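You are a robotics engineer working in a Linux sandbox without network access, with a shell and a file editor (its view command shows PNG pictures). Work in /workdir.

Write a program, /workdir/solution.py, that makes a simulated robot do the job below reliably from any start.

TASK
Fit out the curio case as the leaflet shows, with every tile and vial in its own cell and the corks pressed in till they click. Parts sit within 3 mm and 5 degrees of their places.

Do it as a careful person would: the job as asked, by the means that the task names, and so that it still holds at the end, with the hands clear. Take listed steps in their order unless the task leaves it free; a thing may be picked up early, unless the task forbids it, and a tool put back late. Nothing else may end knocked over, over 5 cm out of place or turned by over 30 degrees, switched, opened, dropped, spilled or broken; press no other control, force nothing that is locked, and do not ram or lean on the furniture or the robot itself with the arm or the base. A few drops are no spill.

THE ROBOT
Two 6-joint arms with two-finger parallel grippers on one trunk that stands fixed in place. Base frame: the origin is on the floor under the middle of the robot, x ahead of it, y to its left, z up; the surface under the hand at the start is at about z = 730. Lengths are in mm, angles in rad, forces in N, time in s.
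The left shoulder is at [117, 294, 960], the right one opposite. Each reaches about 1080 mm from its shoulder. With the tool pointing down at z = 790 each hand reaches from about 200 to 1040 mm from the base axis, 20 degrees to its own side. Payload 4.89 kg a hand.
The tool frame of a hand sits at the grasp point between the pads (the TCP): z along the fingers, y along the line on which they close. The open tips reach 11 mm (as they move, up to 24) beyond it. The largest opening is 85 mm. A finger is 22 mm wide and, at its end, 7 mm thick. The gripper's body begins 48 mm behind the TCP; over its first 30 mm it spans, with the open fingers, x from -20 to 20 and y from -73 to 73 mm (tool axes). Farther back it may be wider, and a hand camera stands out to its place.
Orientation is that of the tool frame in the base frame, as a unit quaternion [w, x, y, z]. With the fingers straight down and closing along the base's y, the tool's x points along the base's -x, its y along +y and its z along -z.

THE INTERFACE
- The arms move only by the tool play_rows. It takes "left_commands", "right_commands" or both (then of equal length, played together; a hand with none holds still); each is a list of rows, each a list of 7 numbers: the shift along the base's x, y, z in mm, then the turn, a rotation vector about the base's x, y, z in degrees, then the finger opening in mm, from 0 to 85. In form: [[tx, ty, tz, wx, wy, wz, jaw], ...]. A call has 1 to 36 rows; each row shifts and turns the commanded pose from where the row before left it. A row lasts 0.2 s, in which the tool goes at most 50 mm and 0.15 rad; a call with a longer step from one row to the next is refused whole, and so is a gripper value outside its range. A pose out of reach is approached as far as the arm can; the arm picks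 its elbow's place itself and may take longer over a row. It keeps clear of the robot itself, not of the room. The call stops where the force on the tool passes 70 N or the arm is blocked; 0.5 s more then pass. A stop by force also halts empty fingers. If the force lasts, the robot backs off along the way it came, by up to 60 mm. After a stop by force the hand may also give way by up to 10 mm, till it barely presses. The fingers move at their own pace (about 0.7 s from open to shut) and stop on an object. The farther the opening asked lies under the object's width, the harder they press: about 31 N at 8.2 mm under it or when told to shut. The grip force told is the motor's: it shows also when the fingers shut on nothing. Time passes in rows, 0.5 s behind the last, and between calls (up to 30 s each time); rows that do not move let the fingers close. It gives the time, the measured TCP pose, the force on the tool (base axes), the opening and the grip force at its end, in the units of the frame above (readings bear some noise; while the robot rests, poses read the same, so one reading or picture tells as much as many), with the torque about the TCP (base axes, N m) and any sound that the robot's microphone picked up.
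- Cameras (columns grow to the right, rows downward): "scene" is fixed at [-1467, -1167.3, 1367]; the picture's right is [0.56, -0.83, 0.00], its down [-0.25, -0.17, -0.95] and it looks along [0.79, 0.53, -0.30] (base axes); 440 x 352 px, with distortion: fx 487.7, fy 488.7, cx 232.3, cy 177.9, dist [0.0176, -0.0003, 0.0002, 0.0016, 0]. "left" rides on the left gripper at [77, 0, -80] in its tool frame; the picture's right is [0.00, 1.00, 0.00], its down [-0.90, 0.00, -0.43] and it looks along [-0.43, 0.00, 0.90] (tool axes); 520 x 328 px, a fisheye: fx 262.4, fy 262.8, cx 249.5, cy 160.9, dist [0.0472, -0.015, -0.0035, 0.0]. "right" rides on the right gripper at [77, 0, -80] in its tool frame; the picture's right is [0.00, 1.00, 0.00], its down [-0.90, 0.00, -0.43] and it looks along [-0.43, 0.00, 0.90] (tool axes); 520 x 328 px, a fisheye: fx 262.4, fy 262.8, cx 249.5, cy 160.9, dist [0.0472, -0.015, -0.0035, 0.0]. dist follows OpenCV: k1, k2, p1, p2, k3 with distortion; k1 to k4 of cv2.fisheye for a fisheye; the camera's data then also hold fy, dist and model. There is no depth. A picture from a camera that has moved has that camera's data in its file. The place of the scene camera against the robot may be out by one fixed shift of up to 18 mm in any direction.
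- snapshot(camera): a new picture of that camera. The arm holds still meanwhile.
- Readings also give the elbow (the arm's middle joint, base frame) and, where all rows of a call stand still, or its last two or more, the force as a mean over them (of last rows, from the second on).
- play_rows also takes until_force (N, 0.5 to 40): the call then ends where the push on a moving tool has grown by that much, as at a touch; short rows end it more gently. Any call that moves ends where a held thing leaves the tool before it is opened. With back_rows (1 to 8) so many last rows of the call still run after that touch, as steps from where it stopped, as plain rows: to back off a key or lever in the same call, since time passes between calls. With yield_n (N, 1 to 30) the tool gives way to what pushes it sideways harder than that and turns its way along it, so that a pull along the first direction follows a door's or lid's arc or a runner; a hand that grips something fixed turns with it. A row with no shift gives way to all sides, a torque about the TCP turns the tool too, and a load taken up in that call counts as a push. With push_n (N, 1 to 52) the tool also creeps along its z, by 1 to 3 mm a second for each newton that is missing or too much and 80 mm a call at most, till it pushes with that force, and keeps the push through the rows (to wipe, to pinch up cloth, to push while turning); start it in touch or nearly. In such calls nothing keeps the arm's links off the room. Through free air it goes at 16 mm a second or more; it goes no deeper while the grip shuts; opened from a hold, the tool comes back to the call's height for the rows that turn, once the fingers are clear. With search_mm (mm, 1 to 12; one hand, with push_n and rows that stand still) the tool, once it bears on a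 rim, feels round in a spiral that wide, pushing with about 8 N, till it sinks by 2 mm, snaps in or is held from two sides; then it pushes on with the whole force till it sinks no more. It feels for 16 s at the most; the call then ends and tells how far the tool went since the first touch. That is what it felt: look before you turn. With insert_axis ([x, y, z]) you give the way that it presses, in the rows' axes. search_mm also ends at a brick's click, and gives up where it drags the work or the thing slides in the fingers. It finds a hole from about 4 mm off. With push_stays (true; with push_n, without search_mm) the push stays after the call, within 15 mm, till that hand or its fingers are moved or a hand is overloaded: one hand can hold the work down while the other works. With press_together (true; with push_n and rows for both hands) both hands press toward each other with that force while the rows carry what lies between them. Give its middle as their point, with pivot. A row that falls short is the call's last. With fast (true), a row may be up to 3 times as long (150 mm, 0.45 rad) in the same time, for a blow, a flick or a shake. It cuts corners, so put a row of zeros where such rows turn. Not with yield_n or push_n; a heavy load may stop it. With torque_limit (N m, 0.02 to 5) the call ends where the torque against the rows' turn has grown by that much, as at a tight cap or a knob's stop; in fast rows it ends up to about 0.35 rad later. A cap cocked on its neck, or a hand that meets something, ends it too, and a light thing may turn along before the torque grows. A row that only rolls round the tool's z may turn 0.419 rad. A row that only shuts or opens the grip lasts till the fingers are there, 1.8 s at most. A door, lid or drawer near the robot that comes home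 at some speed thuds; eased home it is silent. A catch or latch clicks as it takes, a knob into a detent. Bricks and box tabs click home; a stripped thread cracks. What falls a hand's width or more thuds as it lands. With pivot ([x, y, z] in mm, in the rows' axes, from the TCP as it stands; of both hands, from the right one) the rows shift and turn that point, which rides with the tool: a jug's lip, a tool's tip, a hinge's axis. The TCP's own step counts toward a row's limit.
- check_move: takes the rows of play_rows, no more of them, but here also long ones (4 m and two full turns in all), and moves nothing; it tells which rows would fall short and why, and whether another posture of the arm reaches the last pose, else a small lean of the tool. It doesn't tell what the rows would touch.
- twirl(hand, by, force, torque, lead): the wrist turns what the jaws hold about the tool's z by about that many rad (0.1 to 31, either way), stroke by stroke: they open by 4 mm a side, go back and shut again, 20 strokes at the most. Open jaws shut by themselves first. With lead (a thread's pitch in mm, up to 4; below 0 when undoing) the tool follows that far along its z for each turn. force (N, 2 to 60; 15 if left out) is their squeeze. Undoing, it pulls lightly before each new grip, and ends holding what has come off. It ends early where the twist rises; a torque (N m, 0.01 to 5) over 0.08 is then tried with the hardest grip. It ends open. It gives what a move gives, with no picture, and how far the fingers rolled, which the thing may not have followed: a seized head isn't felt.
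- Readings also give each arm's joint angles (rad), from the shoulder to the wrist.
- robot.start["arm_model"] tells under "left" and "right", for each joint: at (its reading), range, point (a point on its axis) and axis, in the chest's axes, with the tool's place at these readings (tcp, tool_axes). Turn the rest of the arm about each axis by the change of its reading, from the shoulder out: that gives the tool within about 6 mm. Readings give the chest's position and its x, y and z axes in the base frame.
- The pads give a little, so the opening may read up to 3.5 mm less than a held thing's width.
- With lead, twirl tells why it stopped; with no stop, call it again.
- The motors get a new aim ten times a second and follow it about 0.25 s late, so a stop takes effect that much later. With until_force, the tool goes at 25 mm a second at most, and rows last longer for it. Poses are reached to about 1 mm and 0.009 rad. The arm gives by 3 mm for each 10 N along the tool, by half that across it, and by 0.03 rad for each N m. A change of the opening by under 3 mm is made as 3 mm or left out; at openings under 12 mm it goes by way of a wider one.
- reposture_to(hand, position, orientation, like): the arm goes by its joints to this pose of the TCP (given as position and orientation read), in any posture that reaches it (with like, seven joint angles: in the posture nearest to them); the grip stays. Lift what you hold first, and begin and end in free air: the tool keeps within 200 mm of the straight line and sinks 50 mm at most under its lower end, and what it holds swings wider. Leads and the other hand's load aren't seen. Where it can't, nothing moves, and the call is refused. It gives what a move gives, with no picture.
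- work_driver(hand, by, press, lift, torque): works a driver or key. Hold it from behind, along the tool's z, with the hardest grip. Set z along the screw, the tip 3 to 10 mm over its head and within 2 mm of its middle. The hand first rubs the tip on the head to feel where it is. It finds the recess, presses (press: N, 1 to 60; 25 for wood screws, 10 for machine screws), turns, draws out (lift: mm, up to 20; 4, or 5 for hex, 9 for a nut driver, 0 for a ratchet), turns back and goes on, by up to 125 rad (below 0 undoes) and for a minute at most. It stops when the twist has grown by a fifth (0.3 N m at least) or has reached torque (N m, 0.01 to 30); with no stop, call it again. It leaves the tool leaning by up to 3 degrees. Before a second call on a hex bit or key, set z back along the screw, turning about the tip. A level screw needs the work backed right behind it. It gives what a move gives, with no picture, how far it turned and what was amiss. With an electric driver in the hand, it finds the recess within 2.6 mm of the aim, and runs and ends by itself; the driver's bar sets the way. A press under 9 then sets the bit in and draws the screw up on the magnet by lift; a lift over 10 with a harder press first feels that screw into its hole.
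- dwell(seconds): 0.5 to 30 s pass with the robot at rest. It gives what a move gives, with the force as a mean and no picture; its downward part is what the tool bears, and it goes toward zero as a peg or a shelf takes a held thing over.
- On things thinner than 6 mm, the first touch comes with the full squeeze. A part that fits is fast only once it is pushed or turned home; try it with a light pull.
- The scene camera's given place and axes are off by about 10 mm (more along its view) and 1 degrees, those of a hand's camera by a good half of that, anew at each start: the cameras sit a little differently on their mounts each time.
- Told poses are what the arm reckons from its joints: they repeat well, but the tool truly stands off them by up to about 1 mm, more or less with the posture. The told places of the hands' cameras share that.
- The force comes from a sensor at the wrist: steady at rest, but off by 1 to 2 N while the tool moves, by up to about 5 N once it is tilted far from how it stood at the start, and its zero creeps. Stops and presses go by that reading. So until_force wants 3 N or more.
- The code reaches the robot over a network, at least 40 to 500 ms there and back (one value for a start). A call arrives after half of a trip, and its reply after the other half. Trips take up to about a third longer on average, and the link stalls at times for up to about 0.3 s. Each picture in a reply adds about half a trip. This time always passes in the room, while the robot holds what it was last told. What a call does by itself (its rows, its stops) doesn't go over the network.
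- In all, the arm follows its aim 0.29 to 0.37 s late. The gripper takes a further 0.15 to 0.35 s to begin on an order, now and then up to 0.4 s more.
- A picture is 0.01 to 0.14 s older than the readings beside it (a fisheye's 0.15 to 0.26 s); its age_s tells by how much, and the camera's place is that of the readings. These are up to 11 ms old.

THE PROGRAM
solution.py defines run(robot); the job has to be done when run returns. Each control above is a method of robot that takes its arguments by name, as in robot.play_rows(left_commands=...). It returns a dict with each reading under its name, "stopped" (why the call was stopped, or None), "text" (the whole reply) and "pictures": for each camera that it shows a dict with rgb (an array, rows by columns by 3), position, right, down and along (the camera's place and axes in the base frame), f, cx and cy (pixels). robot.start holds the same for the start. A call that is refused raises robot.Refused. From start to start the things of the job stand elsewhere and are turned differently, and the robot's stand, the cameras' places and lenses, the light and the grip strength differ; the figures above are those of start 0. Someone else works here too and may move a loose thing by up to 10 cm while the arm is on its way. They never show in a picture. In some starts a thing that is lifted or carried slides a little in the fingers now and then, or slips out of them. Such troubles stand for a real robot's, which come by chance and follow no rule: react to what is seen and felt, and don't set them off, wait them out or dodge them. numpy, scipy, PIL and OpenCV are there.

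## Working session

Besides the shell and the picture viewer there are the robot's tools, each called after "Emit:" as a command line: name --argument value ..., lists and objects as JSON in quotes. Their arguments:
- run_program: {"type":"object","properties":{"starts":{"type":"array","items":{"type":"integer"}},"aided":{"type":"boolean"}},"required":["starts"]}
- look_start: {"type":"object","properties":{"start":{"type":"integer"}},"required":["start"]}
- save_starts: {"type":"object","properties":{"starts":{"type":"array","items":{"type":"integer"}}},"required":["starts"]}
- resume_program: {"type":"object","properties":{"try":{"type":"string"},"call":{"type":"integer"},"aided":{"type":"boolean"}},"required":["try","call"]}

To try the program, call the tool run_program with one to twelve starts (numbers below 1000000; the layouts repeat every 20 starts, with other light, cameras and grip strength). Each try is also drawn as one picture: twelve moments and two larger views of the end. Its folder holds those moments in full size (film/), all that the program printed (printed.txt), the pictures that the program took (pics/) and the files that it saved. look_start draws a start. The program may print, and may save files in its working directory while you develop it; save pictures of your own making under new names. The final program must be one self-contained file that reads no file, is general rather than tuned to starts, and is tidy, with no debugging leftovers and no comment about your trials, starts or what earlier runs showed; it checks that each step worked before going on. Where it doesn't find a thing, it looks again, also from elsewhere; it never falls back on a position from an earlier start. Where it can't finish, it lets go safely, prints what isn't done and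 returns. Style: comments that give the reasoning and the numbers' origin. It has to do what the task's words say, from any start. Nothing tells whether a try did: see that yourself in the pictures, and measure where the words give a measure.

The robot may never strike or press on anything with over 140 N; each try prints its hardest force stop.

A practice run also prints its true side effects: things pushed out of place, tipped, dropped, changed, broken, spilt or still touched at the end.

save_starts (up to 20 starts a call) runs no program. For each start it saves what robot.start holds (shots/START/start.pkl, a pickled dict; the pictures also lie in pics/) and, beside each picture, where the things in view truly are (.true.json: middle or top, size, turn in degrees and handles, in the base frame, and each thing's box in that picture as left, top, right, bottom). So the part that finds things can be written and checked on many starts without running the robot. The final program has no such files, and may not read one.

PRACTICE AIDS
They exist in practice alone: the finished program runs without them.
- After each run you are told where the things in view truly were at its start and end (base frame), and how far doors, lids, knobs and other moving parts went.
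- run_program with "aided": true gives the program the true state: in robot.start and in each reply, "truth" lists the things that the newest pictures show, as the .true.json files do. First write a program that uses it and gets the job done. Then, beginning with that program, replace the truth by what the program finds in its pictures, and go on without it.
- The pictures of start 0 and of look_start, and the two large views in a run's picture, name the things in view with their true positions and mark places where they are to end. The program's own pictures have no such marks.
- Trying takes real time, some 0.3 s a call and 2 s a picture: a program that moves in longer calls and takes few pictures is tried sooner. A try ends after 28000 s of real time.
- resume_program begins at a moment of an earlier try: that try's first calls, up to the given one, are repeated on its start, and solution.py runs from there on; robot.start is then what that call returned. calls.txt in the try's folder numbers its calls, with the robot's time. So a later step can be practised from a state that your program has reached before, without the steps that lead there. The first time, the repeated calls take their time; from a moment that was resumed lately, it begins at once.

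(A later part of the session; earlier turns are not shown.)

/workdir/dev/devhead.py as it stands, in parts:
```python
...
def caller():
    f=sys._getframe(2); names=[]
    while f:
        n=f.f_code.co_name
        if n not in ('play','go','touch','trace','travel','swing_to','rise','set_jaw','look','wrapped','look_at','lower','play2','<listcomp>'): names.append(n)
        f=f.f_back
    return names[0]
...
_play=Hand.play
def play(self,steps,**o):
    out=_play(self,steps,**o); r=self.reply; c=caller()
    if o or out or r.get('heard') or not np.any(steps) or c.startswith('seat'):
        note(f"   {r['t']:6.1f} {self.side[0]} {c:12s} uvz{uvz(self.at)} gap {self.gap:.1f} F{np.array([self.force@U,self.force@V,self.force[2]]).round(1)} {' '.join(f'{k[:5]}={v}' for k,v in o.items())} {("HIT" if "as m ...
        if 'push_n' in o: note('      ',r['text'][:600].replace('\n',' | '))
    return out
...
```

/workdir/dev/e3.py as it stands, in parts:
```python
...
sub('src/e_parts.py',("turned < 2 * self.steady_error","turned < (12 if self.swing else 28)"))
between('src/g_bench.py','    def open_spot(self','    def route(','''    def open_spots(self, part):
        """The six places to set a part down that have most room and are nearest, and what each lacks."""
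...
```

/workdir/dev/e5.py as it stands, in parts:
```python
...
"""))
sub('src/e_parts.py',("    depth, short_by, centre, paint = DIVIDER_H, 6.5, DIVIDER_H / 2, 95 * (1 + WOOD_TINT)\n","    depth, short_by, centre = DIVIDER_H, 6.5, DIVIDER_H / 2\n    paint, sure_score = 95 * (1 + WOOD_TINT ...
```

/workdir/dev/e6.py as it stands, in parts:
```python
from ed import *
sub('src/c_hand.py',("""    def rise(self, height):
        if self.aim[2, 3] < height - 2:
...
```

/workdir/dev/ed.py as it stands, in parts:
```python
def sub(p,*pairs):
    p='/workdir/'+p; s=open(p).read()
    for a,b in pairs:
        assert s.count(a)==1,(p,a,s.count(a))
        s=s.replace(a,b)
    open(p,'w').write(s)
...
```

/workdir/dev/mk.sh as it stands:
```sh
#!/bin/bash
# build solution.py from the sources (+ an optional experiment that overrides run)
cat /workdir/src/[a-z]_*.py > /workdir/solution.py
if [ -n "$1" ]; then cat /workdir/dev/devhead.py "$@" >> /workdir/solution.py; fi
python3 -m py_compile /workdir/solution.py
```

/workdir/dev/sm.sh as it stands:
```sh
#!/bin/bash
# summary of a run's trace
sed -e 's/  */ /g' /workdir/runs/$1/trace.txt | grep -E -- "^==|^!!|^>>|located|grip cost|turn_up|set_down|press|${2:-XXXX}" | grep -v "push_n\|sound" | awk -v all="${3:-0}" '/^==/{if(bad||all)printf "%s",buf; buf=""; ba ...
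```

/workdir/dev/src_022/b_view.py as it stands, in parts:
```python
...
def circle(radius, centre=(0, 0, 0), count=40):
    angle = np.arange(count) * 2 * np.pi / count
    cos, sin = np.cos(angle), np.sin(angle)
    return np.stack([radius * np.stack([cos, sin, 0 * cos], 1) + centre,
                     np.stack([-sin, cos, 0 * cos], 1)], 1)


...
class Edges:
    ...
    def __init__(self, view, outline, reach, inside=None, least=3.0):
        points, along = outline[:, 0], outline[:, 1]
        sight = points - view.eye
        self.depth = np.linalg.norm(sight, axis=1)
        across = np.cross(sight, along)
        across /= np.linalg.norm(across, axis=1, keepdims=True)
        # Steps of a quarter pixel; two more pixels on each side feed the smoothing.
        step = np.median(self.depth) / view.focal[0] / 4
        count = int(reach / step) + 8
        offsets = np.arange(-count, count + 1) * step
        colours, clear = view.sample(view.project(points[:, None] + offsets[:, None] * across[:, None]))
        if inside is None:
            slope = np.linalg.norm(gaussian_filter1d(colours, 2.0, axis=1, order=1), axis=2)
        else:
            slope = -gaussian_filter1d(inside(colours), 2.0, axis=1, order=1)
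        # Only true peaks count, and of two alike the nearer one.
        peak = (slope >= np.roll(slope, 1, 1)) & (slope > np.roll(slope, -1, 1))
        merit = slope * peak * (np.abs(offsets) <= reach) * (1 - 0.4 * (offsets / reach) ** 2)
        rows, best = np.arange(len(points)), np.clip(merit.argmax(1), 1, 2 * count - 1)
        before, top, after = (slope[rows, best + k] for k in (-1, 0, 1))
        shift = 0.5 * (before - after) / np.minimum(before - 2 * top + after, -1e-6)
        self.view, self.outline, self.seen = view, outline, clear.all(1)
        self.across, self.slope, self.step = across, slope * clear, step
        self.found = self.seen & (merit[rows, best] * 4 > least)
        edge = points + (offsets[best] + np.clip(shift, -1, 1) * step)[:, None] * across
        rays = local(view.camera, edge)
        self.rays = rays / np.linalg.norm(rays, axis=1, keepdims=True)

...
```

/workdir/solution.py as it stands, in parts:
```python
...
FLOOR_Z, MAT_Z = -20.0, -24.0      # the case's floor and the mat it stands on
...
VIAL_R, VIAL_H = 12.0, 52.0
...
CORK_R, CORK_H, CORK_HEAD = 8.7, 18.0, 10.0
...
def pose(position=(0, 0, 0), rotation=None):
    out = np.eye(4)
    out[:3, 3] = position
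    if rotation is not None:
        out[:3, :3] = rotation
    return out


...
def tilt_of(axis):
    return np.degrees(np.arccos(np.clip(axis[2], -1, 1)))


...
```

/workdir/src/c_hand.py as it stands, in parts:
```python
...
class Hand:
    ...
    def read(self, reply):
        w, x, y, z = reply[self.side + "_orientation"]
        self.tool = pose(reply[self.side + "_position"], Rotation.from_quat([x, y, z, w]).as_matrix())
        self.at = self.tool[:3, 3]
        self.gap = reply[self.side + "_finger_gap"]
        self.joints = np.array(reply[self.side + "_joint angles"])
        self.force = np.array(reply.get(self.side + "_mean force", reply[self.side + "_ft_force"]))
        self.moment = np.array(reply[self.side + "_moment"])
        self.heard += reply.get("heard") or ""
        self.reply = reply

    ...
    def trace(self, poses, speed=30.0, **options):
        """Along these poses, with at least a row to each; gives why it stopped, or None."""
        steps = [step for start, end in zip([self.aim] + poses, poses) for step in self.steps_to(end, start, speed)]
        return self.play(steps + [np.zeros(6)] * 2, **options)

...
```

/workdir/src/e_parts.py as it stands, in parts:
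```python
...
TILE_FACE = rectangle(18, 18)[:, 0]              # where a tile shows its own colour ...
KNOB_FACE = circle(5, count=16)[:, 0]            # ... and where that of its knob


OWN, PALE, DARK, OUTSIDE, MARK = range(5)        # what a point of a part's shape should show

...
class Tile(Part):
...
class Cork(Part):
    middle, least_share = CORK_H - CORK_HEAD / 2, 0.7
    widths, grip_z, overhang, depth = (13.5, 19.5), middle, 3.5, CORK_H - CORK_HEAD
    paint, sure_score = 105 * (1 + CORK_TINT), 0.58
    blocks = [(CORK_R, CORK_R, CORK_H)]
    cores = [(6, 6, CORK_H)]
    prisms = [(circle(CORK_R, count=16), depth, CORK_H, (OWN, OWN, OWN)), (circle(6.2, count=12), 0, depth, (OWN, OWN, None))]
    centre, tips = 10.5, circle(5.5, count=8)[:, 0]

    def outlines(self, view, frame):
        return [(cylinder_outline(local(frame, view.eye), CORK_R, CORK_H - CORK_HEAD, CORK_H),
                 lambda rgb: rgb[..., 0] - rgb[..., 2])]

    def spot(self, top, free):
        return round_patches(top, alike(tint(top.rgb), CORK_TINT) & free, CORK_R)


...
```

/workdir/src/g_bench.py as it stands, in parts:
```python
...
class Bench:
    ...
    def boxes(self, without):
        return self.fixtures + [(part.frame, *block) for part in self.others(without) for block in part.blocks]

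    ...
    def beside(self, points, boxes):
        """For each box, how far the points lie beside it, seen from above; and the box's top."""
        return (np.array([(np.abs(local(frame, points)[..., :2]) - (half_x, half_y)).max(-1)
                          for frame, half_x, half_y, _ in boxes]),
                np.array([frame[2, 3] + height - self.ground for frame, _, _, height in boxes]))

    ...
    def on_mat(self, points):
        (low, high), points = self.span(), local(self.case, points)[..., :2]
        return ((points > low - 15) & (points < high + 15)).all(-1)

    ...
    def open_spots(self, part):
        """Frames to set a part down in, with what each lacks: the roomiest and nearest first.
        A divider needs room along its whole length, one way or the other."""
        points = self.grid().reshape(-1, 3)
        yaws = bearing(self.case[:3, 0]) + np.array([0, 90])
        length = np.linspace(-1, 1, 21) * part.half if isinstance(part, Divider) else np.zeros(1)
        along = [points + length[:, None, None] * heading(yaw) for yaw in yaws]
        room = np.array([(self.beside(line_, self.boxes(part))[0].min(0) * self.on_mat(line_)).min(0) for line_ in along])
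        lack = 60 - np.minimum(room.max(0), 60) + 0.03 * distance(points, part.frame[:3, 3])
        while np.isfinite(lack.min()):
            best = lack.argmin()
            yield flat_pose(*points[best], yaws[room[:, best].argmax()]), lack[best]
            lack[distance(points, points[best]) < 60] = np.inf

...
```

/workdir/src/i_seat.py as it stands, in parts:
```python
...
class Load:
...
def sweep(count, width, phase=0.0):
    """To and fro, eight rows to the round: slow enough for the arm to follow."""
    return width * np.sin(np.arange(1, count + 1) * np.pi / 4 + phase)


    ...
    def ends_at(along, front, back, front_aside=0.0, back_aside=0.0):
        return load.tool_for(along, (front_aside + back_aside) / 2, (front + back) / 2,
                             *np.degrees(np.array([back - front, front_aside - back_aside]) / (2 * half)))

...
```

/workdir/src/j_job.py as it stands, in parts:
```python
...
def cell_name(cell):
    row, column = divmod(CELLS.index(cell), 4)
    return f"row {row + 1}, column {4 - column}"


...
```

```bash
cd /workdir; cat src/i_seat.py; sed -n 1,290p src/j_job.py
```

```text
# ----------------------------------------------------------------------------------------------
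# Getting a held part into its seat. The arm's aim moves in steps of about 1 mm, more than most of
# the fits leave, so the last millimetre is found by touch. A part may have slid down in the
# fingers, so each is first lowered slowly from well above, and no depth is expected exactly.
# ----------------------------------------------------------------------------------------------
class Load:
    """A part in the hand, over its seat."""

    def __init__(self, hand, part, held, seat):
        self.hand, self.part, self.held = hand, part, held
        self.mouth = seat @ pose(part.depth * UP)      # the part's frame as it begins to go in

    def tool_for(self, x=0.0, y=0.0, z=0.0, pitch=0.0, yaw=0.0):
        return self.mouth @ nudge((x, y, z, 0, pitch, yaw)) @ np.linalg.inv(self.held)

    def offset(self, point=(0, 0, 0)):
        """Where the part's foot, or another of its points, now is from the mouth."""
        return local(self.mouth, carry(self.hand.tool @ self.held, point))

    def lower(self, x, y, z, force):
        """Down till it touches; gives the height at which it did."""
        if not self.hand.touch(self.tool_for(x, y, z), force):
            raise Trouble("it met nothing where it was lowered")
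        return self.offset()[2]


def sweep(count, width, phase=0.0):
    """To and fro, eight rows to the round: slow enough for the arm to follow."""
    return width * np.sin(np.arange(1, count + 1) * np.pi / 4 + phase)


def seat_divider(load, case):
    """One end at a time: with both at once, the first to catch would tip the divider in the grip."""
    hand, half = load.hand, load.part.half

    def ends_at(along, front, back, front_aside=0.0, back_aside=0.0):
        return load.tool_for(along, (front_aside + back_aside) / 2, (front + back) / 2,
                             *np.degrees(np.array([back - front, front_aside - back_aside]) / (2 * half)))

    # Pressed on the nearer wall that runs along it, it comes level in the fingers and tells how
    # high it sits in them.
    middle = local(load.mouth, case[:3, 3])[1]
    wall = middle - np.copysign(CASE_OUT[1 if half == LONG_HALF else 0] - WALL / 2, middle)
    hand.go(load.tool_for(0, wall, HOVER), speed=10)
    load.held = load.held @ pose(-load.lower(0, wall, -12, 10) * UP)
    # Its front end against the wall beside the slot tells where it sits lengthwise.
    hand.go(moved(hand.aim, 10 * UP), ends_at(-13, 8, 24, 9, 9), speed=10)
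    if hand.touch(ends_at(-13, -4, 24, 9, 9), 4):
        load.held = load.held @ pose((12, 0, 0))
        raise Trouble("its end came down on the wall")
    if not hand.touch(ends_at(35, -4, 24, 9, 9), 4):
        raise Trouble("its end did not meet the wall")
    load.held = load.held @ pose((half - SLOT_GRIP - load.offset((half, 0, 4))[0], 0, 0))
    # Drawn back by 1 mm, the front end has room both ways in its slot.
    hand.go(ends_at(-6, -4, 24, 9, 9), ends_at(-6, 4, 20, 9, 9), ends_at(-1, 2, 14), speed=5)
    hand.trace([ends_at(-1, z, z + 12, y, y) for y, z in zip(sweep(20, 2.2), np.linspace(0, -4, 20))], until_force=25)
    # With the front end against the back of its slot, the other end is over its own.
    along = load.offset()[0] if hand.touch(ends_at(4, -4, 8), 4) else 0.5
    hand.trace([ends_at(along, -4, z) for z in (5, 2)]
               + [ends_at(along, -4, z, 0, y) for y, z in zip(sweep(24, 3.0), np.linspace(0.5, -4, 24))], until_force=25)
    # Small circles on the way down let the notches of crossing dividers find each other. The
    # fingertips stop 4.5 mm below the rim, short of the sockets.
    along -= 0.5
    depth = -np.clip(local(load.held, tip_length(hand.gap) * UP)[2] + 4.5, 11, 18)
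    circles = zip(sweep(24, 1.0, np.pi / 2), sweep(24, 1.0), np.linspace(-9, depth, 24))
    hand.trace([load.tool_for(along, 0, -8)] + [load.tool_for(along + x, y, z) for x, y, z in circles]
               + [load.tool_for(along, 0, depth)], until_force=25)
    if load.offset()[2] > depth + 2:
        raise Trouble("it did not go into its slots")


def seat_tile(load):
    """A cell leaves 1 mm all round. Where the tile meets a wall's top, lift it and try beside.
    Only the full depth counts: with an edge on a wall, a tile tips in the fingers and gets halfway."""
    above = HOVER
    for x, y in 1.2 * np.array([(0, 0), (1, 1), (-1, -1), (1, -1), (-1, 1), (1.5, 0), (-1.5, 0), (0, 1.5), (0, -1.5)]):
        load.hand.go(load.tool_for(x, y, above))
        height = load.lower(x, y, FLOOR_Z - 6, 4)
        if FLOOR_Z + 1.5 < height < -6:
            height = load.lower(x, y, FLOOR_Z - 6, 8)
        if height < FLOOR_Z + 3.5:
            return
        if height < -8:
            break
        above = max(height, 0) + 4
        load.hand.go(load.tool_for(x, y, above))
    raise Trouble("it did not go into its cell")


def seat_round(load):
    """A vial or a cork. More than half in, it has found its hole; else the hand feels round."""
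    depth = load.part.depth
    load.hand.go(load.tool_for(0, 0, HOVER))
    if load.lower(0, 0, -depth - 6, 4) > -depth / 2:
        load.hand.play([np.zeros(6)] * 3, push_n=10, search_mm=3, insert_axis=[0, 0, -1])
        if load.offset()[2] > -depth / 2:
            raise Trouble("it did not go into its hole")


# ----------------------------------------------------------------------------------------------
# The job
# ----------------------------------------------------------------------------------------------
# To take a part with a grip, and then call finish(part, goal), where the goal is a frame for it.
Move = namedtuple("Move", "grip goal finish cost")


class Job:
    def __init__(self, robot):
        self.hands = [Hand(robot, side) for side in ("left", "right")]
        self.hand = self.helper = self.bench = None
        self.grip = self.held = None          # how the part is held, and its frame in the tool's
        self.shaken = False                   # whether the dividers in the case need another check

    # -- getting to know the bench ---------------------------------------------------------------
    def prepare(self):
        """Find the case, read the leaflet, and list the parts in the order of its steps."""
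        self.hand, case, sockets = find_case(self.hands)
        self.helper = next(hand for hand in self.hands if hand is not self.hand)
        case, views = measure_case(self.hand, case, sockets)
        bench = self.bench = Bench(case, facing(self.hand, case))
        # With the TCP this high, the fingertips are 40 mm above the tallest thing, a corked vial.
        self.clear_z = case[2, 3] + 105

        def tint_along(outline):
            return tint(np.median(np.vstack([view.colours(carry(case, outline[:, 0])) for view in views]), axis=0))

        bench.mat_tint = tint_along(rectangle(CASE_OUT[0] + 20, CASE_OUT[1] + 20, MAT_Z * UP))
        colours = np.array([tint_along(circle((RING_R + HOLE_R) / 2, (*cell, SOCKET_Z))) for cell in sockets])
        self.read_leaflet(sockets, colours)
        bench.fixtures += [(bench.case @ pose((*cell, FLOOR_Z)), SOCKET_HALF, SOCKET_HALF, SOCKET_Z - FLOOR_Z)
                           for cell in self.sockets]
        vials = sorted(zip(self.sockets, colours), key=lambda vial: -vial[0][0])
        bench.parts = (
            [Divider("a long divider", flat_pose(0, y, FLOOR_Z, 0), LONG_HALF) for y in (PITCH / 2, -PITCH / 2)]
            + [Divider("a short divider", flat_pose(x, 0, FLOOR_Z, 90), SHORT_HALF) for x in (PITCH, 0, -PITCH)]
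            + [Tile(f"the tile for {cell_name(cell)}", pose((*cell, FLOOR_Z))) for cell in CELLS if cell not in self.sockets]
            + [Vial(f"the vial for {cell_name(cell)}", pose((*cell, FLOOR_Z)), colour) for cell, colour in vials]
            + [Cork(f"the cork for {cell_name(cell)}", pose((*cell, FLOOR_Z + VIAL_H - Cork.depth))) for cell, _ in vials])
        self.tiles = [part for part in bench.parts if isinstance(part, Tile)]
        self.take_stock()

    def look_at(self, point, range_, yaw, leans):
        """A picture with the fingers wide open, from the first lean that is in reach; or None."""
        hand = self.hand
        for lean in leans:
            target = hand.looking_at(point, range_, yaw, lean)
            if self.bench.room(carry(target, hand.hull(85)), None) > 20 and hand.reaches(target):
                hand.jaw = 85.0
                hand.travel(target, self.clear_z)
                return hand.look()
        return None

    def read_leaflet(self, sockets, colours):
        """Find the plan, and turn the case's frame so that its sockets lie as the plan has them."""
        bench = self.bench
        for swing in (0, 35, -35, 70, -70, 105, -105):
            yaw = bench.facing + swing
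            view = self.look_at(bench.case[:3, 3] + 250 * heading(yaw), 380, yaw, (20, 30))
            plan = view and spot_plan(view)
            if not plan:
                continue
            view = self.look_at(plan.frame[:3, 3] + 50 * UP, 250, bearing(plan.frame[:3, 1]), (25, 35))
            self.plan = (view and spot_plan(view)) or plan
            for sign in (1, -1):
                self.sockets = [(sign * x, sign * y) for x, y in sockets]
                if self.plan.socket_match(self.sockets, colours) > 0.5:
                    bench.case, bench.leaflet = bench.case @ flat_pose(0, 0, 0, 90 - 90 * sign), self.plan.frame
                    return
        raise Trouble("the leaflet was not found")

    def lookouts(self, near=None):
        """Points all round the case that cover the bench, beginning with one that is given."""
        bench = self.bench
        points = list(carry(flat_pose(*bench.case[:2, 3], bench.ground, bench.facing), [(x, y, 0) for x, y in (
            (50, -260), (-70, -260), (-90, 0), (-70, 260), (50, 260), (0, 400), (130, 0), (0, -400), (-240, 0),
            (-10, 200), (-10, -200), (-160, 130), (-160, -130), (150, 150), (150, -150), (0, 0))]))
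        return points if near is None else \
            [np.r_[near[:2], bench.ground]] + sorted(points, key=lambda point: distance(point, near))

    def survey(self, near=None):
        for point in self.lookouts(near):
            view = self.look_at(point, 320, self.bench.facing, (-15, 0, 15, 30))
            if view:
                yield view

    def take_stock(self):
        """Find every part; tiles and dividers first, whose knobs and chocks might pass for corks."""
        survey, views, tiles = self.survey(), [], []

        def pictures():
            yield from views
            for view in survey:
                views.append(view)
                yield view

        if not any(self.sort_tiles(view, tiles) for view in pictures()):
            raise Trouble("the tiles that the leaflet shows were not all found")
        for part in self.bench.parts:
            if part.frame is None:
                part.frame = self.spot(part, pictures())
            if part.frame is None:
                raise Trouble(f"{part.name} was not found")
            part.home = part.frame
            if isinstance(part, Divider):
                middles = box_corners((1, -1), (1, -1), (0,)) * (part.half - 13, DIVIDER_T / 2 + 0.5 + CHOCK[1], 0)
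                self.bench.fixtures += [(part.home @ pose(middle), *CHOCK) for middle in middles]

    def sort_tiles(self, view, found):
        """Add a picture's tiles to those found. Once they match the plan's, give each its cell."""
        tile = self.tiles[0]
        for frame in tile.sightings(view, self.bench):
            looks = tile.looks_in(view, frame)
            if looks is not None and all(distance(frame[:3, 3], other[:3, 3]) > 30 for other, _ in found):
                found.append((frame, looks))
        if len(found) < len(self.tiles):
            return False
        printed = traits([self.plan.looks(tile.seat[:2, 3]) for tile in self.tiles])
        unlike = distance(printed[:, None], traits([looks for _, looks in found]))
        rows, columns = linear_sum_assignment(unlike)
        if unlike[rows, columns].max() > 0.55:
            return False
        for tile, column in zip(self.tiles, columns):
            tile.frame, tile.looks = found[column]
            tile.paint, tile.mark_paint = tile.looks
        return True

    def spot(self, part, views):
        """The frame of a part that stands on the mat, from the first picture that shows it; or None."""
        return next((frame for view in views for frame in part.sightings(view, self.bench)
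                     if self.is_it(part, view, frame)), None)

    def is_it(self, part, view, frame):
        """Tiles share their shape: one is known by being more like itself than like the others."""
        if not isinstance(part, Tile):
            return True
        looks = part.looks_in(view, frame)
        if looks is None:
            return False
        both = traits([looks] + [tile.looks for tile in self.tiles])
        unlike = distance(both[1:], both[0])
        return self.tiles[unlike.argmin()] is part and unlike.min() < 0.6

    def find_moved(self, part):
        frame = self.spot(part, self.survey(part.frame[:3, 3] + 40 * heading(self.bench.facing)))
        if frame is None:
            part.fallen = True
            raise Trouble("it stands nowhere on the mat")
        part.seen_at(frame)

    def look_round(self, part, spot, radius):
        """The likeliest pose of a fallen part near a spot, and its score, from five sides."""
        spot, views = np.r_[spot[:2], self.bench.ground], []
        for yaw, leans in ((0, (-25, -10, 5)), (0, (15, 25)), (90, (10, -5)), (180, (10, -5)), (-90, (10, -5))):
            for yaw in self.bench.facing + yaw + np.array([0, -35, 35]):
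                view = self.look_at(spot + 10 * UP + 15 * heading(yaw), 210, yaw, leans)
                if view:
                    views.append(view)
                    break
        return locate(part, views, spot, radius, self.bench) if len(views) > 1 else (part.frame, 0.0)

    def find_fallen(self, part):
        """Search outward from where a part was last known to be; round things may roll far."""
        bench, best = self.bench, (None, part.sure_score - 0.08)
        for spot in self.lookouts(part.middle_point()):
            frame, score = self.look_round(part, spot, 110)
            middle = carry(frame, part.centre * UP)
            best = max(best, (frame, score), key=lambda found: found[1])
            # What is doubtful, or lies off the pictures' middle, gets a closer look.
            doubt = score - part.sure_score
            if doubt > -0.1 and (doubt < 0.1 or distance(middle[:2], spot[:2]) > 40):
                best = max(best, self.look_round(part, middle, max(30, part.blocks[0][0])), key=lambda found: found[1])
            if best[1] > part.sure_score:
                break
        if best[0] is None:
            raise Lost(f"{part.name} has fallen and is nowhere to be seen")
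        part.seen_at(best[0])
        # If it stands upright on the mat, it can be taken like any other.
        if tilt_of(part.frame[:3, 2]) < (4 if isinstance(part, Divider) else 13) and abs(part.frame[2, 3] - bench.ground) < 4:
            upright = flat_pose(*part.middle_point()[:2], bench.ground, bearing(part.frame[:3, 0]))
            view = self.look_at(upright[:3, 3], 220, bench.facing, (0, 10, 25))
            frame, share = part.fit(view, upright) if view else (None, 0)
            if share > part.least_share and distance(frame[:3, 3], upright[:3, 3]) < 4:
                part.frame, part.fallen = frame, False

    # -- handling --------------------------------------------------------------------------------
    def strain(self, tool):
        """What speaks against a pose of the tool: its lean, and fingers that point toward the arm's
        foot or, if they point down, a camera that looks that way."""
        lean = tilt_of(-tool[:3, 2])
        askew = abs(wrap(bearing(tool[:3, 2] - 0.1 * tool[:3, 0]) - outward(self.hand, tool[:3, 3])))
        return 10 * lean + askew if lean < 63 else np.inf

    def can_work(self, tool, gaps, part, margin):
        """Whether the hand, at each of these openings, can come to a pose along its fingers; and
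        whether it can leave it straight up."""
        way = [tool @ pose(-back * UP) for back in (0, 25, 50, 75)]
        hull = np.vstack([self.hand.hull(gap) for gap in gaps])
        return (all(self.bench.room(carry(step, hull), part) > margin for step in way)
                and self.hand.reaches(tool, way[-1], moved(tool, 75 * UP))
                and self.bench.room(self.hand.spine(tool), part) > ARM_R)

    def open_spots(self, part):
        """The best eight from which the hand could take a part again from straight above."""
        return list(islice(((spot, lack) for spot, lack in self.bench.open_spots(part)
                            if self.hand.reaches(pose(spot[:3, 3] + 130 * UP, tool_axes(self.bench.facing)))), 8))

    def seat_moves(self, part, grip, spots):
        """Into the seat, which takes the best grip on a standing part. A tile keeps its turn."""
        if isinstance(part, Divider):
            if grip.tool[2, 2] > -0.9:
                return self.turning_moves(part, grip, spots)
        elif part.fallen or grip.cost:
            return []
        first, weight = (part.home, 6) if isinstance(part, Tile) else (part.frame, 3)
        return [Move(grip, moved(seat, part.short_by * UP), self.put_in,
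                     weight * abs(wrap(bearing(seat[:3, 0]) - bearing(first[:3, 0]))))
                for seat in part.seats(self.bench.case)]

    def turning_moves(self, part, grip, spots):
        """A divider that cannot be held upright goes to where the other hand can reach its end:
        so high that the level wrist clears the table."""
        moves = []
        for spot, lack in spots:
            # This hand's camera is on the far side. Its sideways lean saves the other a full half turn.
            spot, yaw = spot[:3, 3], outward(self.helper, spot[:3, 3])
            goal = pose(spot + 195 * UP, tool_axes(yaw + 180) @ turn(25, 0, 0)) @ np.linalg.inv(grip.tool)
            if (carry(goal, part.centre * UP) - spot) @ heading(yaw) < 1 \
                    and self.helper.reaches(self.end_grips(part, goal)[1]):
                moves.append(Move(grip, goal, self.turn_up, 3000 + 10 * lack))
        return moves

    def rest_moves(self, part, grip, spots):
        """Upright onto the open mat; failing that, on its side there with its top toward the arm,
        from where another grip can stand it up."""
        if isinstance(part, Divider):
            return [Move(grip, spot @ flat_pose(0, 0, 0, spin), self.set_down, 10000 + 15 * lack)
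                    for spot, lack in spots for spin in (0, 180) if not part.fallen]
        moves, facing_ = [], self.bench.facing
        for lean in (0, 20, 30, 45, 60, -20, -30, -45, -60):
            frame = pose((0, 0, 0), tool_axes(0, lean) @ grip.tool[:3, :3].T)
            tilt = tilt_of(frame[:3, 2])
            if (tilt > part.steady and abs(tilt - 90) > 16) if part.fallen else tilt > 1:
                continue
            # The fingers may reach lower than the part, which then drops the rest of the way.
            low = carry(frame, part.corners())[:, 2].min()
            drop = max(0.0, low - carry(frame @ grip.tool, self.hand.hull(grip.widths[1] + 4))[:, 2].min())
            frame[:3, 3] = (drop - low) * UP - frame[:3, 2] * (part.centre, part.centre, 0)
            for yaw in facing_ + np.arange(-90, 91, 30) if drop < 12 else ():
                turned = flat_pose(0, 0, 0, yaw) @ frame
                cost = 20 * tilt if tilt <= part.steady else 6000 + 1000 * turned[:3, 2] @ heading(facing_)
                # Unless it is stood up, it would be no better off where it is already.
                moves += [Move(grip, moved(turned, spot[:3, 3]), self.set_down, 10000 + cost + 60 * drop + 15 * lack)
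                          for spot, lack in spots
                          if part.fallen and tilt <= part.steady or distance(spot[:3, 3], part.middle_point()) > 40]
        return moves

    def list_moves(self, part, kinds):
        """All moves of these kinds, the easiest first, but for grips that have failed."""
        moves, spots = [], self.open_spots(part)
        for grip in part.grips():
            tool = part.frame @ grip.tool
            cost = self.strain(tool) + 20 * grip.cost
            if np.isfinite(cost) and all(distance(tool[:3, 3], failed[:3, 3]) > 8 or angle_between(tool, failed) > 20
                                         for failed in part.failed):
                moves += [move._replace(cost=move.cost + cost + self.strain(move.goal @ grip.tool))
                          for kind in kinds for move in kind(part, grip, spots)]
        return sorted((move for move in moves if np.isfinite(move.cost)), key=lambda move: move.cost)

    def first_workable(self, part, moves, play, margin):
        """The first move that keeps a margin from all else, with so much play between the jaws."""
        can_take = {}
        for move in moves:
            grip = move.grip
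            if grip not in can_take:
                grip.opening = grip.widths[1] + play
                # Nothing else may come between the jaws as they shut, either.
                can_take[grip] = self.can_work(part.frame @ grip.tool, (grip.opening, grip.widths[0]), part, margin)
            if can_take[grip] and self.can_work(move.goal @ grip.tool, [grip.widths[1] + 4], part, -0.5):
                return move
        return None

    def choose_move(self, part, aside=False):
        """How to take a part and where to bring it; if it is to go aside, onto the open mat."""
        moves = self.list_moves(part, [self.rest_moves] if aside else [self.seat_moves, self.rest_moves])
        # The margin of 2 mm is what the camera and the arm may be out together.
        move = self.first_workable(part, moves, 12, 2) or self.first_workable(part, moves, 4, 2)
        for other in [] if move or aside else self.bench.waiting_near(part):
            frame, other.frame = other.frame, None
            in_the_way = self.first_workable(part, moves, 4, 2)
```

```bash
cd /workdir; sed -n 291,600p src/j_job.py
```

```text
            other.frame = frame
            if in_the_way and self.attempt(self.set_aside, other):
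                raise Trouble("a part that was in the way has been set aside")
        # Boxes are larger than the things in them. So if no way is clear, a tight one is tried by feel.
        for margin in (-0.5, -4, -8, -14):
            move = move or self.first_workable(part, moves, 4, margin)
        if move is None:
            part.failed.clear()
            raise Trouble("there is no way to get at it")
        return move

    def sight(self, part, close):
        """From where the hand is, make sure of a standing part and its place, or find it anew."""
        view, was = self.hand.look(), part.frame
        frame, share = part.fit(view, was)
        if share > part.doubt * part.least_share and self.is_it(part, view, frame):
            # From close by, a divider's ends are out of the picture.
            lengthwise = local(was, frame[:3, 3])[0] if close and isinstance(part, Divider) else 0
            part.frame = frame @ pose((-lengthwise, 0, 0))
        elif not part.confirmed:
            self.find_moved(part)
            part.confirmed = distance(was[:3, 3], part.frame[:3, 3]) < 3
            raise Trouble("it did not look to be where it had been seen")
        if isinstance(part, Tile) and not close:
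            part.portrait = part.likeness(view, part.frame)
            part.viewpoint = np.linalg.inv(part.frame) @ self.hand.aim

    def grasp(self, part, grip):
        hand = self.hand
        hand.jaw, part.pressed, hand.heard = grip.opening, False, ""
        hand.travel(part.frame @ grip.tool @ pose(-75 * UP), self.clear_z)
        for back in (38, 30):
            if not part.fallen:
                self.sight(part, close=back == 30)
            hand.go(part.frame @ grip.tool @ pose(-back * UP))
        part.confirmed = False
        if hand.touch(part.frame @ grip.tool, 5):
            # Round a fallen part the fingertips may well meet what it lies on.
            near = part.fallen and distance(hand.at, (part.frame @ grip.tool)[:3, 3]) < 8
            hand.go(hand.aim @ pose((-1 if near else -30) * UP))
            if not near:
                part.missed(grip)
                raise Trouble("the fingers met something")
        hand.set_jaw(0)
        # The jaws bring the part into their middle, and a flat one into line with them.
        self.grip, self.held = grip, np.linalg.inv(hand.tool) @ part.frame
        self.held[1, 3] = np.linalg.inv(grip.tool)[1, 3]
        if isinstance(part, Divider):
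            self.held[:3, :3] = grip.tool[:3, :3].T
        if not self.holds():
            self.release()
            part.missed(grip)
            raise Trouble("the fingers did not shut on it")

    def holds(self):
        return self.grip is not None and self.grip.widths[0] < self.hand.gap < self.grip.widths[1]

    def carry_to(self, part, frame):
        """Lift the held part 12 mm above all else, take it over that frame and lower it there.
        At 50 mm a second, what slips has too little way on it to topple when it lands."""
        hand, bench = self.hand, self.bench
        start = hand.aim @ self.held
        above = max(box[0][2, 3] + box[3] for box in bench.boxes(part)) + 12
        lifted = [moved(end, max(0, above - carry(end, part.corners())[:, 2].min()) * UP) @ np.linalg.inv(self.held)
                  for end in (start, frame)]
        hand.go(lifted[0], speed=15)
        way = [] if isinstance(part, Divider) else bench.route(part, start[:3, 3], frame[:3, 3])
        offsets = np.linspace(lifted[0][:3, 3] - start[:3, 3], lifted[1][:3, 3] - frame[:3, 3], len(way))
        offsets[:, 2] = max(end[2, 3] for end in lifted) - bench.ground
        hand.swing_to(lifted[1], [point + offset for point, offset in zip(way, offsets)], speed=10)
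        hand.go(frame @ np.linalg.inv(self.held), speed=15)

    def release(self):
        self.grip = None
        self.hand.set_jaw(self.hand.gap + 8)
        self.hand.go(self.hand.aim @ pose(-30 * UP))

    def set_down(self, part, frame):
        self.carry_to(part, moved(frame, HOVER * UP))
        self.hand.touch(moved(self.hand.aim, -(HOVER + 15) * UP), 4)
        part.frame = frame
        self.release()

    def end_grips(self, part, frame):
        """The other hand's pose to take a divider at that frame by the faces of its last 22 mm, and
        the pose that then holds it upright; and the divider's frame there."""
        middle = carry(frame, part.centre * UP)
        away = outward(self.helper, middle)
        yaw = away + wrap(bearing(frame[:3, 0]) - away, 180)
        upright = flat_pose(*(middle - part.centre * UP), bearing(frame[:3, 0]))
        holding = pose(middle - (part.half - 22 + tip_length(DIVIDER_T)) * heading(yaw), tool_axes(yaw, 90))
        return frame @ np.linalg.inv(upright) @ holding, holding, upright

    def turn_up(self, part, frame):
        """Have the other hand roll the held divider upright, take it back from above, and put it in."""
        hand, helper = self.hand, self.helper
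        self.carry_to(part, frame)
        taking, holding, upright = self.end_grips(part, hand.tool @ self.held)
        try:
            helper.jaw = 30.0
            helper.swing_to(holding @ pose(-90 * UP))
            helper.go(taking @ pose(-90 * UP), taking @ pose(-40 * UP))
            if helper.touch(taking, 6):
                raise Trouble("the other hand ran into it")
            helper.set_jaw(0)
            if not 1.5 < helper.gap < 6:
                raise Trouble("the other hand did not get hold of it")
            part.frame = upright
            self.release()
            hand.go(hand.aim @ pose(-45 * UP))
            helper.go(holding)
            self.grasp(part, max((grip for grip in part.grips() if grip.cost == 0 and grip.tool[2, 2] < -0.9),
                                 key=lambda grip: (upright @ grip.tool)[:3, 0] @ holding[:3, 2]))
        finally:
            helper.set_jaw(30)
            helper.go(helper.aim @ pose(-90 * UP), holding @ pose(-90 * UP))
            park(helper)
        self.put_in(part, min((move.goal for move in self.seat_moves(part, self.grip, [])),
                              key=lambda goal: self.strain(goal @ self.grip.tool)))

    def insert(self, part, seat):
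        hand, bench = self.hand, self.bench
        self.carry_to(part, seat @ pose((part.depth + HOVER) * UP))
        for tries_left in (2, 1, 0):
            # Measured anew from here, the case is free of this posture's share of the arm's error.
            view = hand.look()
            case, _ = fit_outline([view], bench.case, lambda *_: [(case_outline(self.sockets), None)],
                                  (1, 1, 0, 0, 0, 0.1), (2, 1.2))
            if isinstance(part, Tile):
                # A knob with facets turns in the closing fingers, and the tile's near edge shows it.
                held = hand.tool @ self.held
                seen, share = fit_outline([view], slide_outline(view, held, part.outlines, 4, 12), part.outlines,
                                          (1, 1, 3, 0, 0, 12), (2, 1.2))
                if share > 0.35:
                    self.held = self.held @ flat_pose(0, 0, 0, wrap(bearing(seen[:3, 0]) - bearing(held[:3, 0])))
            load = Load(hand, part, self.held, case @ np.linalg.inv(bench.case) @ seat)
            try:
                if isinstance(part, Divider):
                    return seat_divider(load, case)
                return seat_tile(load) if isinstance(part, Tile) else seat_round(load)
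            except Trouble:
                # A divider finds its place in the fingers by touch; anything else is taken anew.
                if not (isinstance(part, Divider) and self.holds() and tries_left):
                    raise
                self.held = load.held
                hand.go(moved(hand.aim, (HOVER - load.offset()[2]) * UP), speed=4)

    def press(self, part):
        """Feel with the fingertips that a part is as low as it should be; push a cork till it clicks."""
        hand = self.hand
        hand.set_jaw(0)
        top = pose(carry(part.frame, (part.blocks[0][2] + tip_length(0)) * UP), hand.aim[:3, :3])
        hand.go(moved(top, 22 * UP))
        hand.touch(moved(top, -6 * UP), 8 if isinstance(part, Divider) else 4)
        proud = hand.at[2] - top[2, 3]
        if not -3 < proud < (7 if isinstance(part, Cork) else 1.5):
            raise Trouble("it does not sit in its place")
        for force in (30, 45) if isinstance(part, Cork) else ():
            if "snap" not in hand.heard:
                hand.play([np.zeros(6)] * 10, push_n=force)
        if isinstance(part, Cork) and "snap" not in hand.heard:
            raise Trouble("it did not click")

    def advance(self, part):
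        """One try to bring a part home or, failing that, to where it is easier to take."""
        if part.fallen and not (isinstance(part, Tile) and self.lies_in_cell(part)):
            self.find_fallen(part)
        if self.shaken and not part.fallen:
            # Whatever went wrong with one divider may have lifted another out of its slots.
            self.shaken = False
            if not all(self.attempt(self.try_seat, other) for other in self.bench.parts
                       if other.done and isinstance(other, Divider)):
                return
        seat = part.seat_taken(self.bench.case) if part.fallen and not part.pressed else None
        if seat is None:
            self.make(part, self.choose_move)
        else:
            part.frame = seat
            self.try_seat(part)

    def try_seat(self, part):
        """A part that seems to lie in its seat is done if it also feels so."""
        part.pressed, part.done, facing_ = True, False, self.bench.facing
        if not isinstance(part, Tile):
            yaw = facing_ + (wrap(bearing(part.frame[:3, 0]) - facing_, 180) if part.swing else 0)
            self.hand.travel(pose((*part.frame[:2, 3], self.clear_z), tool_axes(yaw)), self.clear_z)
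            self.press(part)
        part.done = True

    def set_aside(self, part):
        self.make(part, partial(self.choose_move, aside=True))

    def make(self, part, choose):
        if not part.swing and not part.fallen:
            part.frame = flat_pose(*part.frame[:3, 3], self.bench.facing)
        move = choose(part)
        self.grasp(part, move.grip)
        move.finish(part, move.goal)

    def put_in(self, part, goal):
        seat = moved(goal, -part.short_by * UP)
        self.insert(part, seat)
        part.frame, part.fallen = seat, True
        self.release()
        if not isinstance(part, Tile):
            self.press(part)
        elif not self.lies_in_cell(part):
            raise Trouble("it does not look to lie flat in its cell")
        part.done = True

    def lies_in_cell(self, tile):
        """Whether a tile that was let go or lost over its cell lies in it. The walls then hide its
        sides, by which a search would know it; so it is compared with its portrait."""
        seat = min(tile.seats(self.bench.case), key=lambda seat: angle_between(seat, tile.frame))
        if tile.portrait is None or distance(seat[:2, 3], tile.frame[:2, 3]) > PITCH \
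                or not self.hand.reaches(seat @ tile.viewpoint):
            return False
        self.hand.travel(seat @ tile.viewpoint, self.clear_z - 25)
        if not tile.as_portrayed(self.hand.look(), seat):
            return False
        tile.frame = seat
        return True

    def let_go(self, part):
        """After trouble: set a part down if it is still held, else note where it was lost."""
        hand = self.hand
        with suppress(Trouble):
            hand.play([np.zeros(6)] * 2)
            if self.holds():
                hand.go(moved(hand.aim, 25 * UP), speed=4)
                spot, axes = self.open_spots(part)[0][0], (hand.tool @ self.held)[:3, :3]
                if isinstance(part, Divider):
                    axes = turn(0, 0, wrap(bearing(spot[:3, 0]) - bearing(axes[:, 0]), 180)) @ axes
                part.fallen = True
                self.set_down(part, pose(spot[:3, 3] - (part.corners() @ axes[2]).min() * UP, axes))
        with suppress(Trouble):
            if self.holds():
                hand.touch(moved(hand.aim, -120 * UP), 4)
        if self.grip is not None:
            frame = hand.tool @ self.held
            part.frame, part.fallen = moved(frame, (self.bench.ground - frame[2, 3]) * UP), True
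            with suppress(Trouble):
                self.release()

    def attempt(self, step, part):
        """Gives whether a step has worked; if not, the hand is left empty."""
        try:
            step(part)
            return True
        except Lost:
            raise
        except Trouble as trouble:
            print(f"{part.name}: {trouble}")
            self.shaken |= isinstance(part, Divider)
            self.let_go(part)
            return False

    def work(self):
        self.prepare()
        while part := next((part for part in self.bench.parts if not part.done), None):
            part.tries += 1
            if part.tries > 16:
                raise Trouble(f"{part.name} could not be put in")
            self.attempt(self.advance, part)


def cell_name(cell):
    row, column = divmod(CELLS.index(cell), 4)
    return f"row {row + 1}, column {4 - column}"


def run(robot):
    job = Job(robot)
    try:
        job.work()
        print("The case is fitted out.")
    except (Trouble, robot.Refused) as trouble:
        left = ", ".join(part.name for part in job.bench.parts if not part.done) if job.bench else ""
        print(f"Stopped: {trouble}. Not done: {left or 'everything'}.")
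    for hand in job.hands:
        with suppress(Trouble, robot.Refused):
            hand.rise(TABLE_Z + 200)
```

```bash
cd /workdir/dev; cat > /tmp/e.py <<'EOF'
from ed import *
sub('src/c_hand.py',("""        self.force = np.array(reply.get(self.side + "_mean force", reply[self.side + "_ft_force"]))
        self.moment = np.array(reply[self.side + "_moment"])
""",""))
sub('src/b_view.py',("self.view, self.outline, self.seen = view, outline, clear.all(1)","self.view, self.seen = view, clear.all(1)"))
sub('src/e_parts.py',("""    prisms = [(circle(CORK_R, count=16), depth, CORK_H, (OWN, OWN, OWN)), (circle(6.2, count=12), 0, depth, (OWN, OWN, None))]
""","""    prisms = [(circle(CORK_R, count=16), depth, CORK_H, (OWN, OWN, OWN)),
              (circle(6.2, count=12), 0, depth, (OWN, OWN, None))]
"""),("""KNOB_FACE = circle(5, count=16)[:, 0]            # ... and where that of its knob


OWN,""","""KNOB_FACE = circle(5, count=16)[:, 0]            # ... and where that of its knob
OWN,"""))
sub('src/g_bench.py',("""        room = np.array([(self.beside(line_, self.boxes(part))[0].min(0) * self.on_mat(line_)).min(0) for line_ in along])
""","""        room = np.array([(self.beside(line_, self.boxes(part))[0].min(0) * self.on_mat(line_)).min(0)
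                         for line_ in along])
"""))
sub('src/i_seat.py',("""    hand.trace([ends_at(along, -4, z) for z in (5, 2)]
               + [ends_at(along, -4, z, 0, y) for y, z in zip(sweep(24, 3.0), np.linspace(0.5, -4, 24))], until_force=25)
""","""    swings = [ends_at(along, -4, z, 0, y) for y, z in zip(sweep(24, 3.0), np.linspace(0.5, -4, 24))]
    hand.trace([ends_at(along, -4, 5), ends_at(along, -4, 2)] + swings, until_force=25)
"""))
sub('src/j_job.py',("""            + [Tile(f"the tile for {cell_name(cell)}", pose((*cell, FLOOR_Z))) for cell in CELLS if cell not in self.sockets]
""","""            + self.tiles
"""),("""            + [Cork(f"the cork for {cell_name(cell)}", pose((*cell, FLOOR_Z + VIAL_H - Cork.depth))) for cell, _ in vials])
        self.tiles = [part for part in bench.parts if isinstance(part, Tile)]
""","""            + [Cork(f"the cork for {cell_name(cell)}", pose((*cell, FLOOR_Z + VIAL_H - Cork.depth)))
               for cell, _ in vials])
"""),("""        vials = sorted(zip(self.sockets, colours), key=lambda vial: -vial[0][0])
""","""        self.tiles = [Tile(f"the tile for {cell_name(cell)}", pose((*cell, FLOOR_Z)))
                      for cell in CELLS if cell not in self.sockets]
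        vials = sorted(zip(self.sockets, colours), key=lambda vial: -vial[0][0])
"""),("""        self.hand = self.helper = self.bench = None
""","""        self.hand = self.helper = None        # the one that does the job, and the other
        self.bench = self.clear_z = None      # what stands where, and a height to travel above it
        self.plan, self.sockets, self.tiles = None, [], []
"""),("""        if tilt_of(part.frame[:3, 2]) < (4 if isinstance(part, Divider) else 13) and abs(part.frame[2, 3] - bench.ground) < 4:
""","""        if tilt_of(part.frame[:3, 2]) < (4 if isinstance(part, Divider) else 13) \\
                and abs(part.frame[2, 3] - bench.ground) < 4:
"""))
sub('dev/devhead.py',("    out=_play(self,steps,**o); r=self.reply; c=caller()\n","    out=_play(self,steps,**o); r=self.reply; c=caller(); self.force=np.array(r.get(self.side+'_mean force',r[self.side+'_ft_force']))\n"))
EOF
python3 /tmp/e.py 2>&1 || PYTHONPATH=. python3 /tmp/e.py; ./mk.sh; awk 'length>120{print FILENAME": "FNR": "length}' ../solution.py; python3 -m pyflakes ../solution.py 2>&1 | head; grep -n "\.outline\b\|\.force\b\|\.moment\b" ../solution.py
```

```text
Traceback (most recent call last):
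  File "/tmp/e.py", line 1, in <module>
    from ed import *
ModuleNotFoundError: No module named 'ed'
python3.13: No module named pyflakes
```

```bash
cd /workdir; ls; ls -d runs/* 2>/dev/null | tail -8; ls tries 2>/dev/null | tail; cat dev/sh.sh; cat dev/x0.py
```

```text
__pycache__
dev
montage.py
pics
runs
shots
solution.py
src
start0
truths.txt
runs/030_start8
runs/030_start9
runs/031_start22
runs/031_start23
runs/031_start24
runs/031_start25
runs/031_start26
runs/031_start27
#!/bin/bash
./sm.sh $1 | sed -E 's/score 0\./s/' | sed -E -e 's/ yaw [-0-9.]+//g' -e 's/located \[[^]]*\]/loc/' -e 's/\.[0-9]+( |\])/\1/g' -e 's/ grip cost/ g/' -e 's/the (tile|vial|cork) for row /\1 /' -e 's/, column /,/' -e 's/ [0-9.]+s$//' | grep -v "press\|set_down\|^!!.*INJ" | tr '\n' '|' | sed 's/|==/\n==/g'; echo
```

```bash
cd /workdir; ls runs/031_start27 runs/031_start27/film; cd dev; ./mk.sh x0.py; ls -la ../solution.py
```

```text
runs/031_start27:
calls.txt
film
film.png
log.pkl
pics
printed.txt
solution.py
trace.txt

runs/031_start27/film:
00_0s.png
01_56s.png
02_95s.png
03_170s.png
04_285s.png
05_449s.png
06_617s.png
07_857s.png
08_1061s.png
09_1319s.png
10_1540s.png
11_1864s.png
-rw-r--r-- 1 agent agent 114601 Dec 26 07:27 ../solution.py
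```

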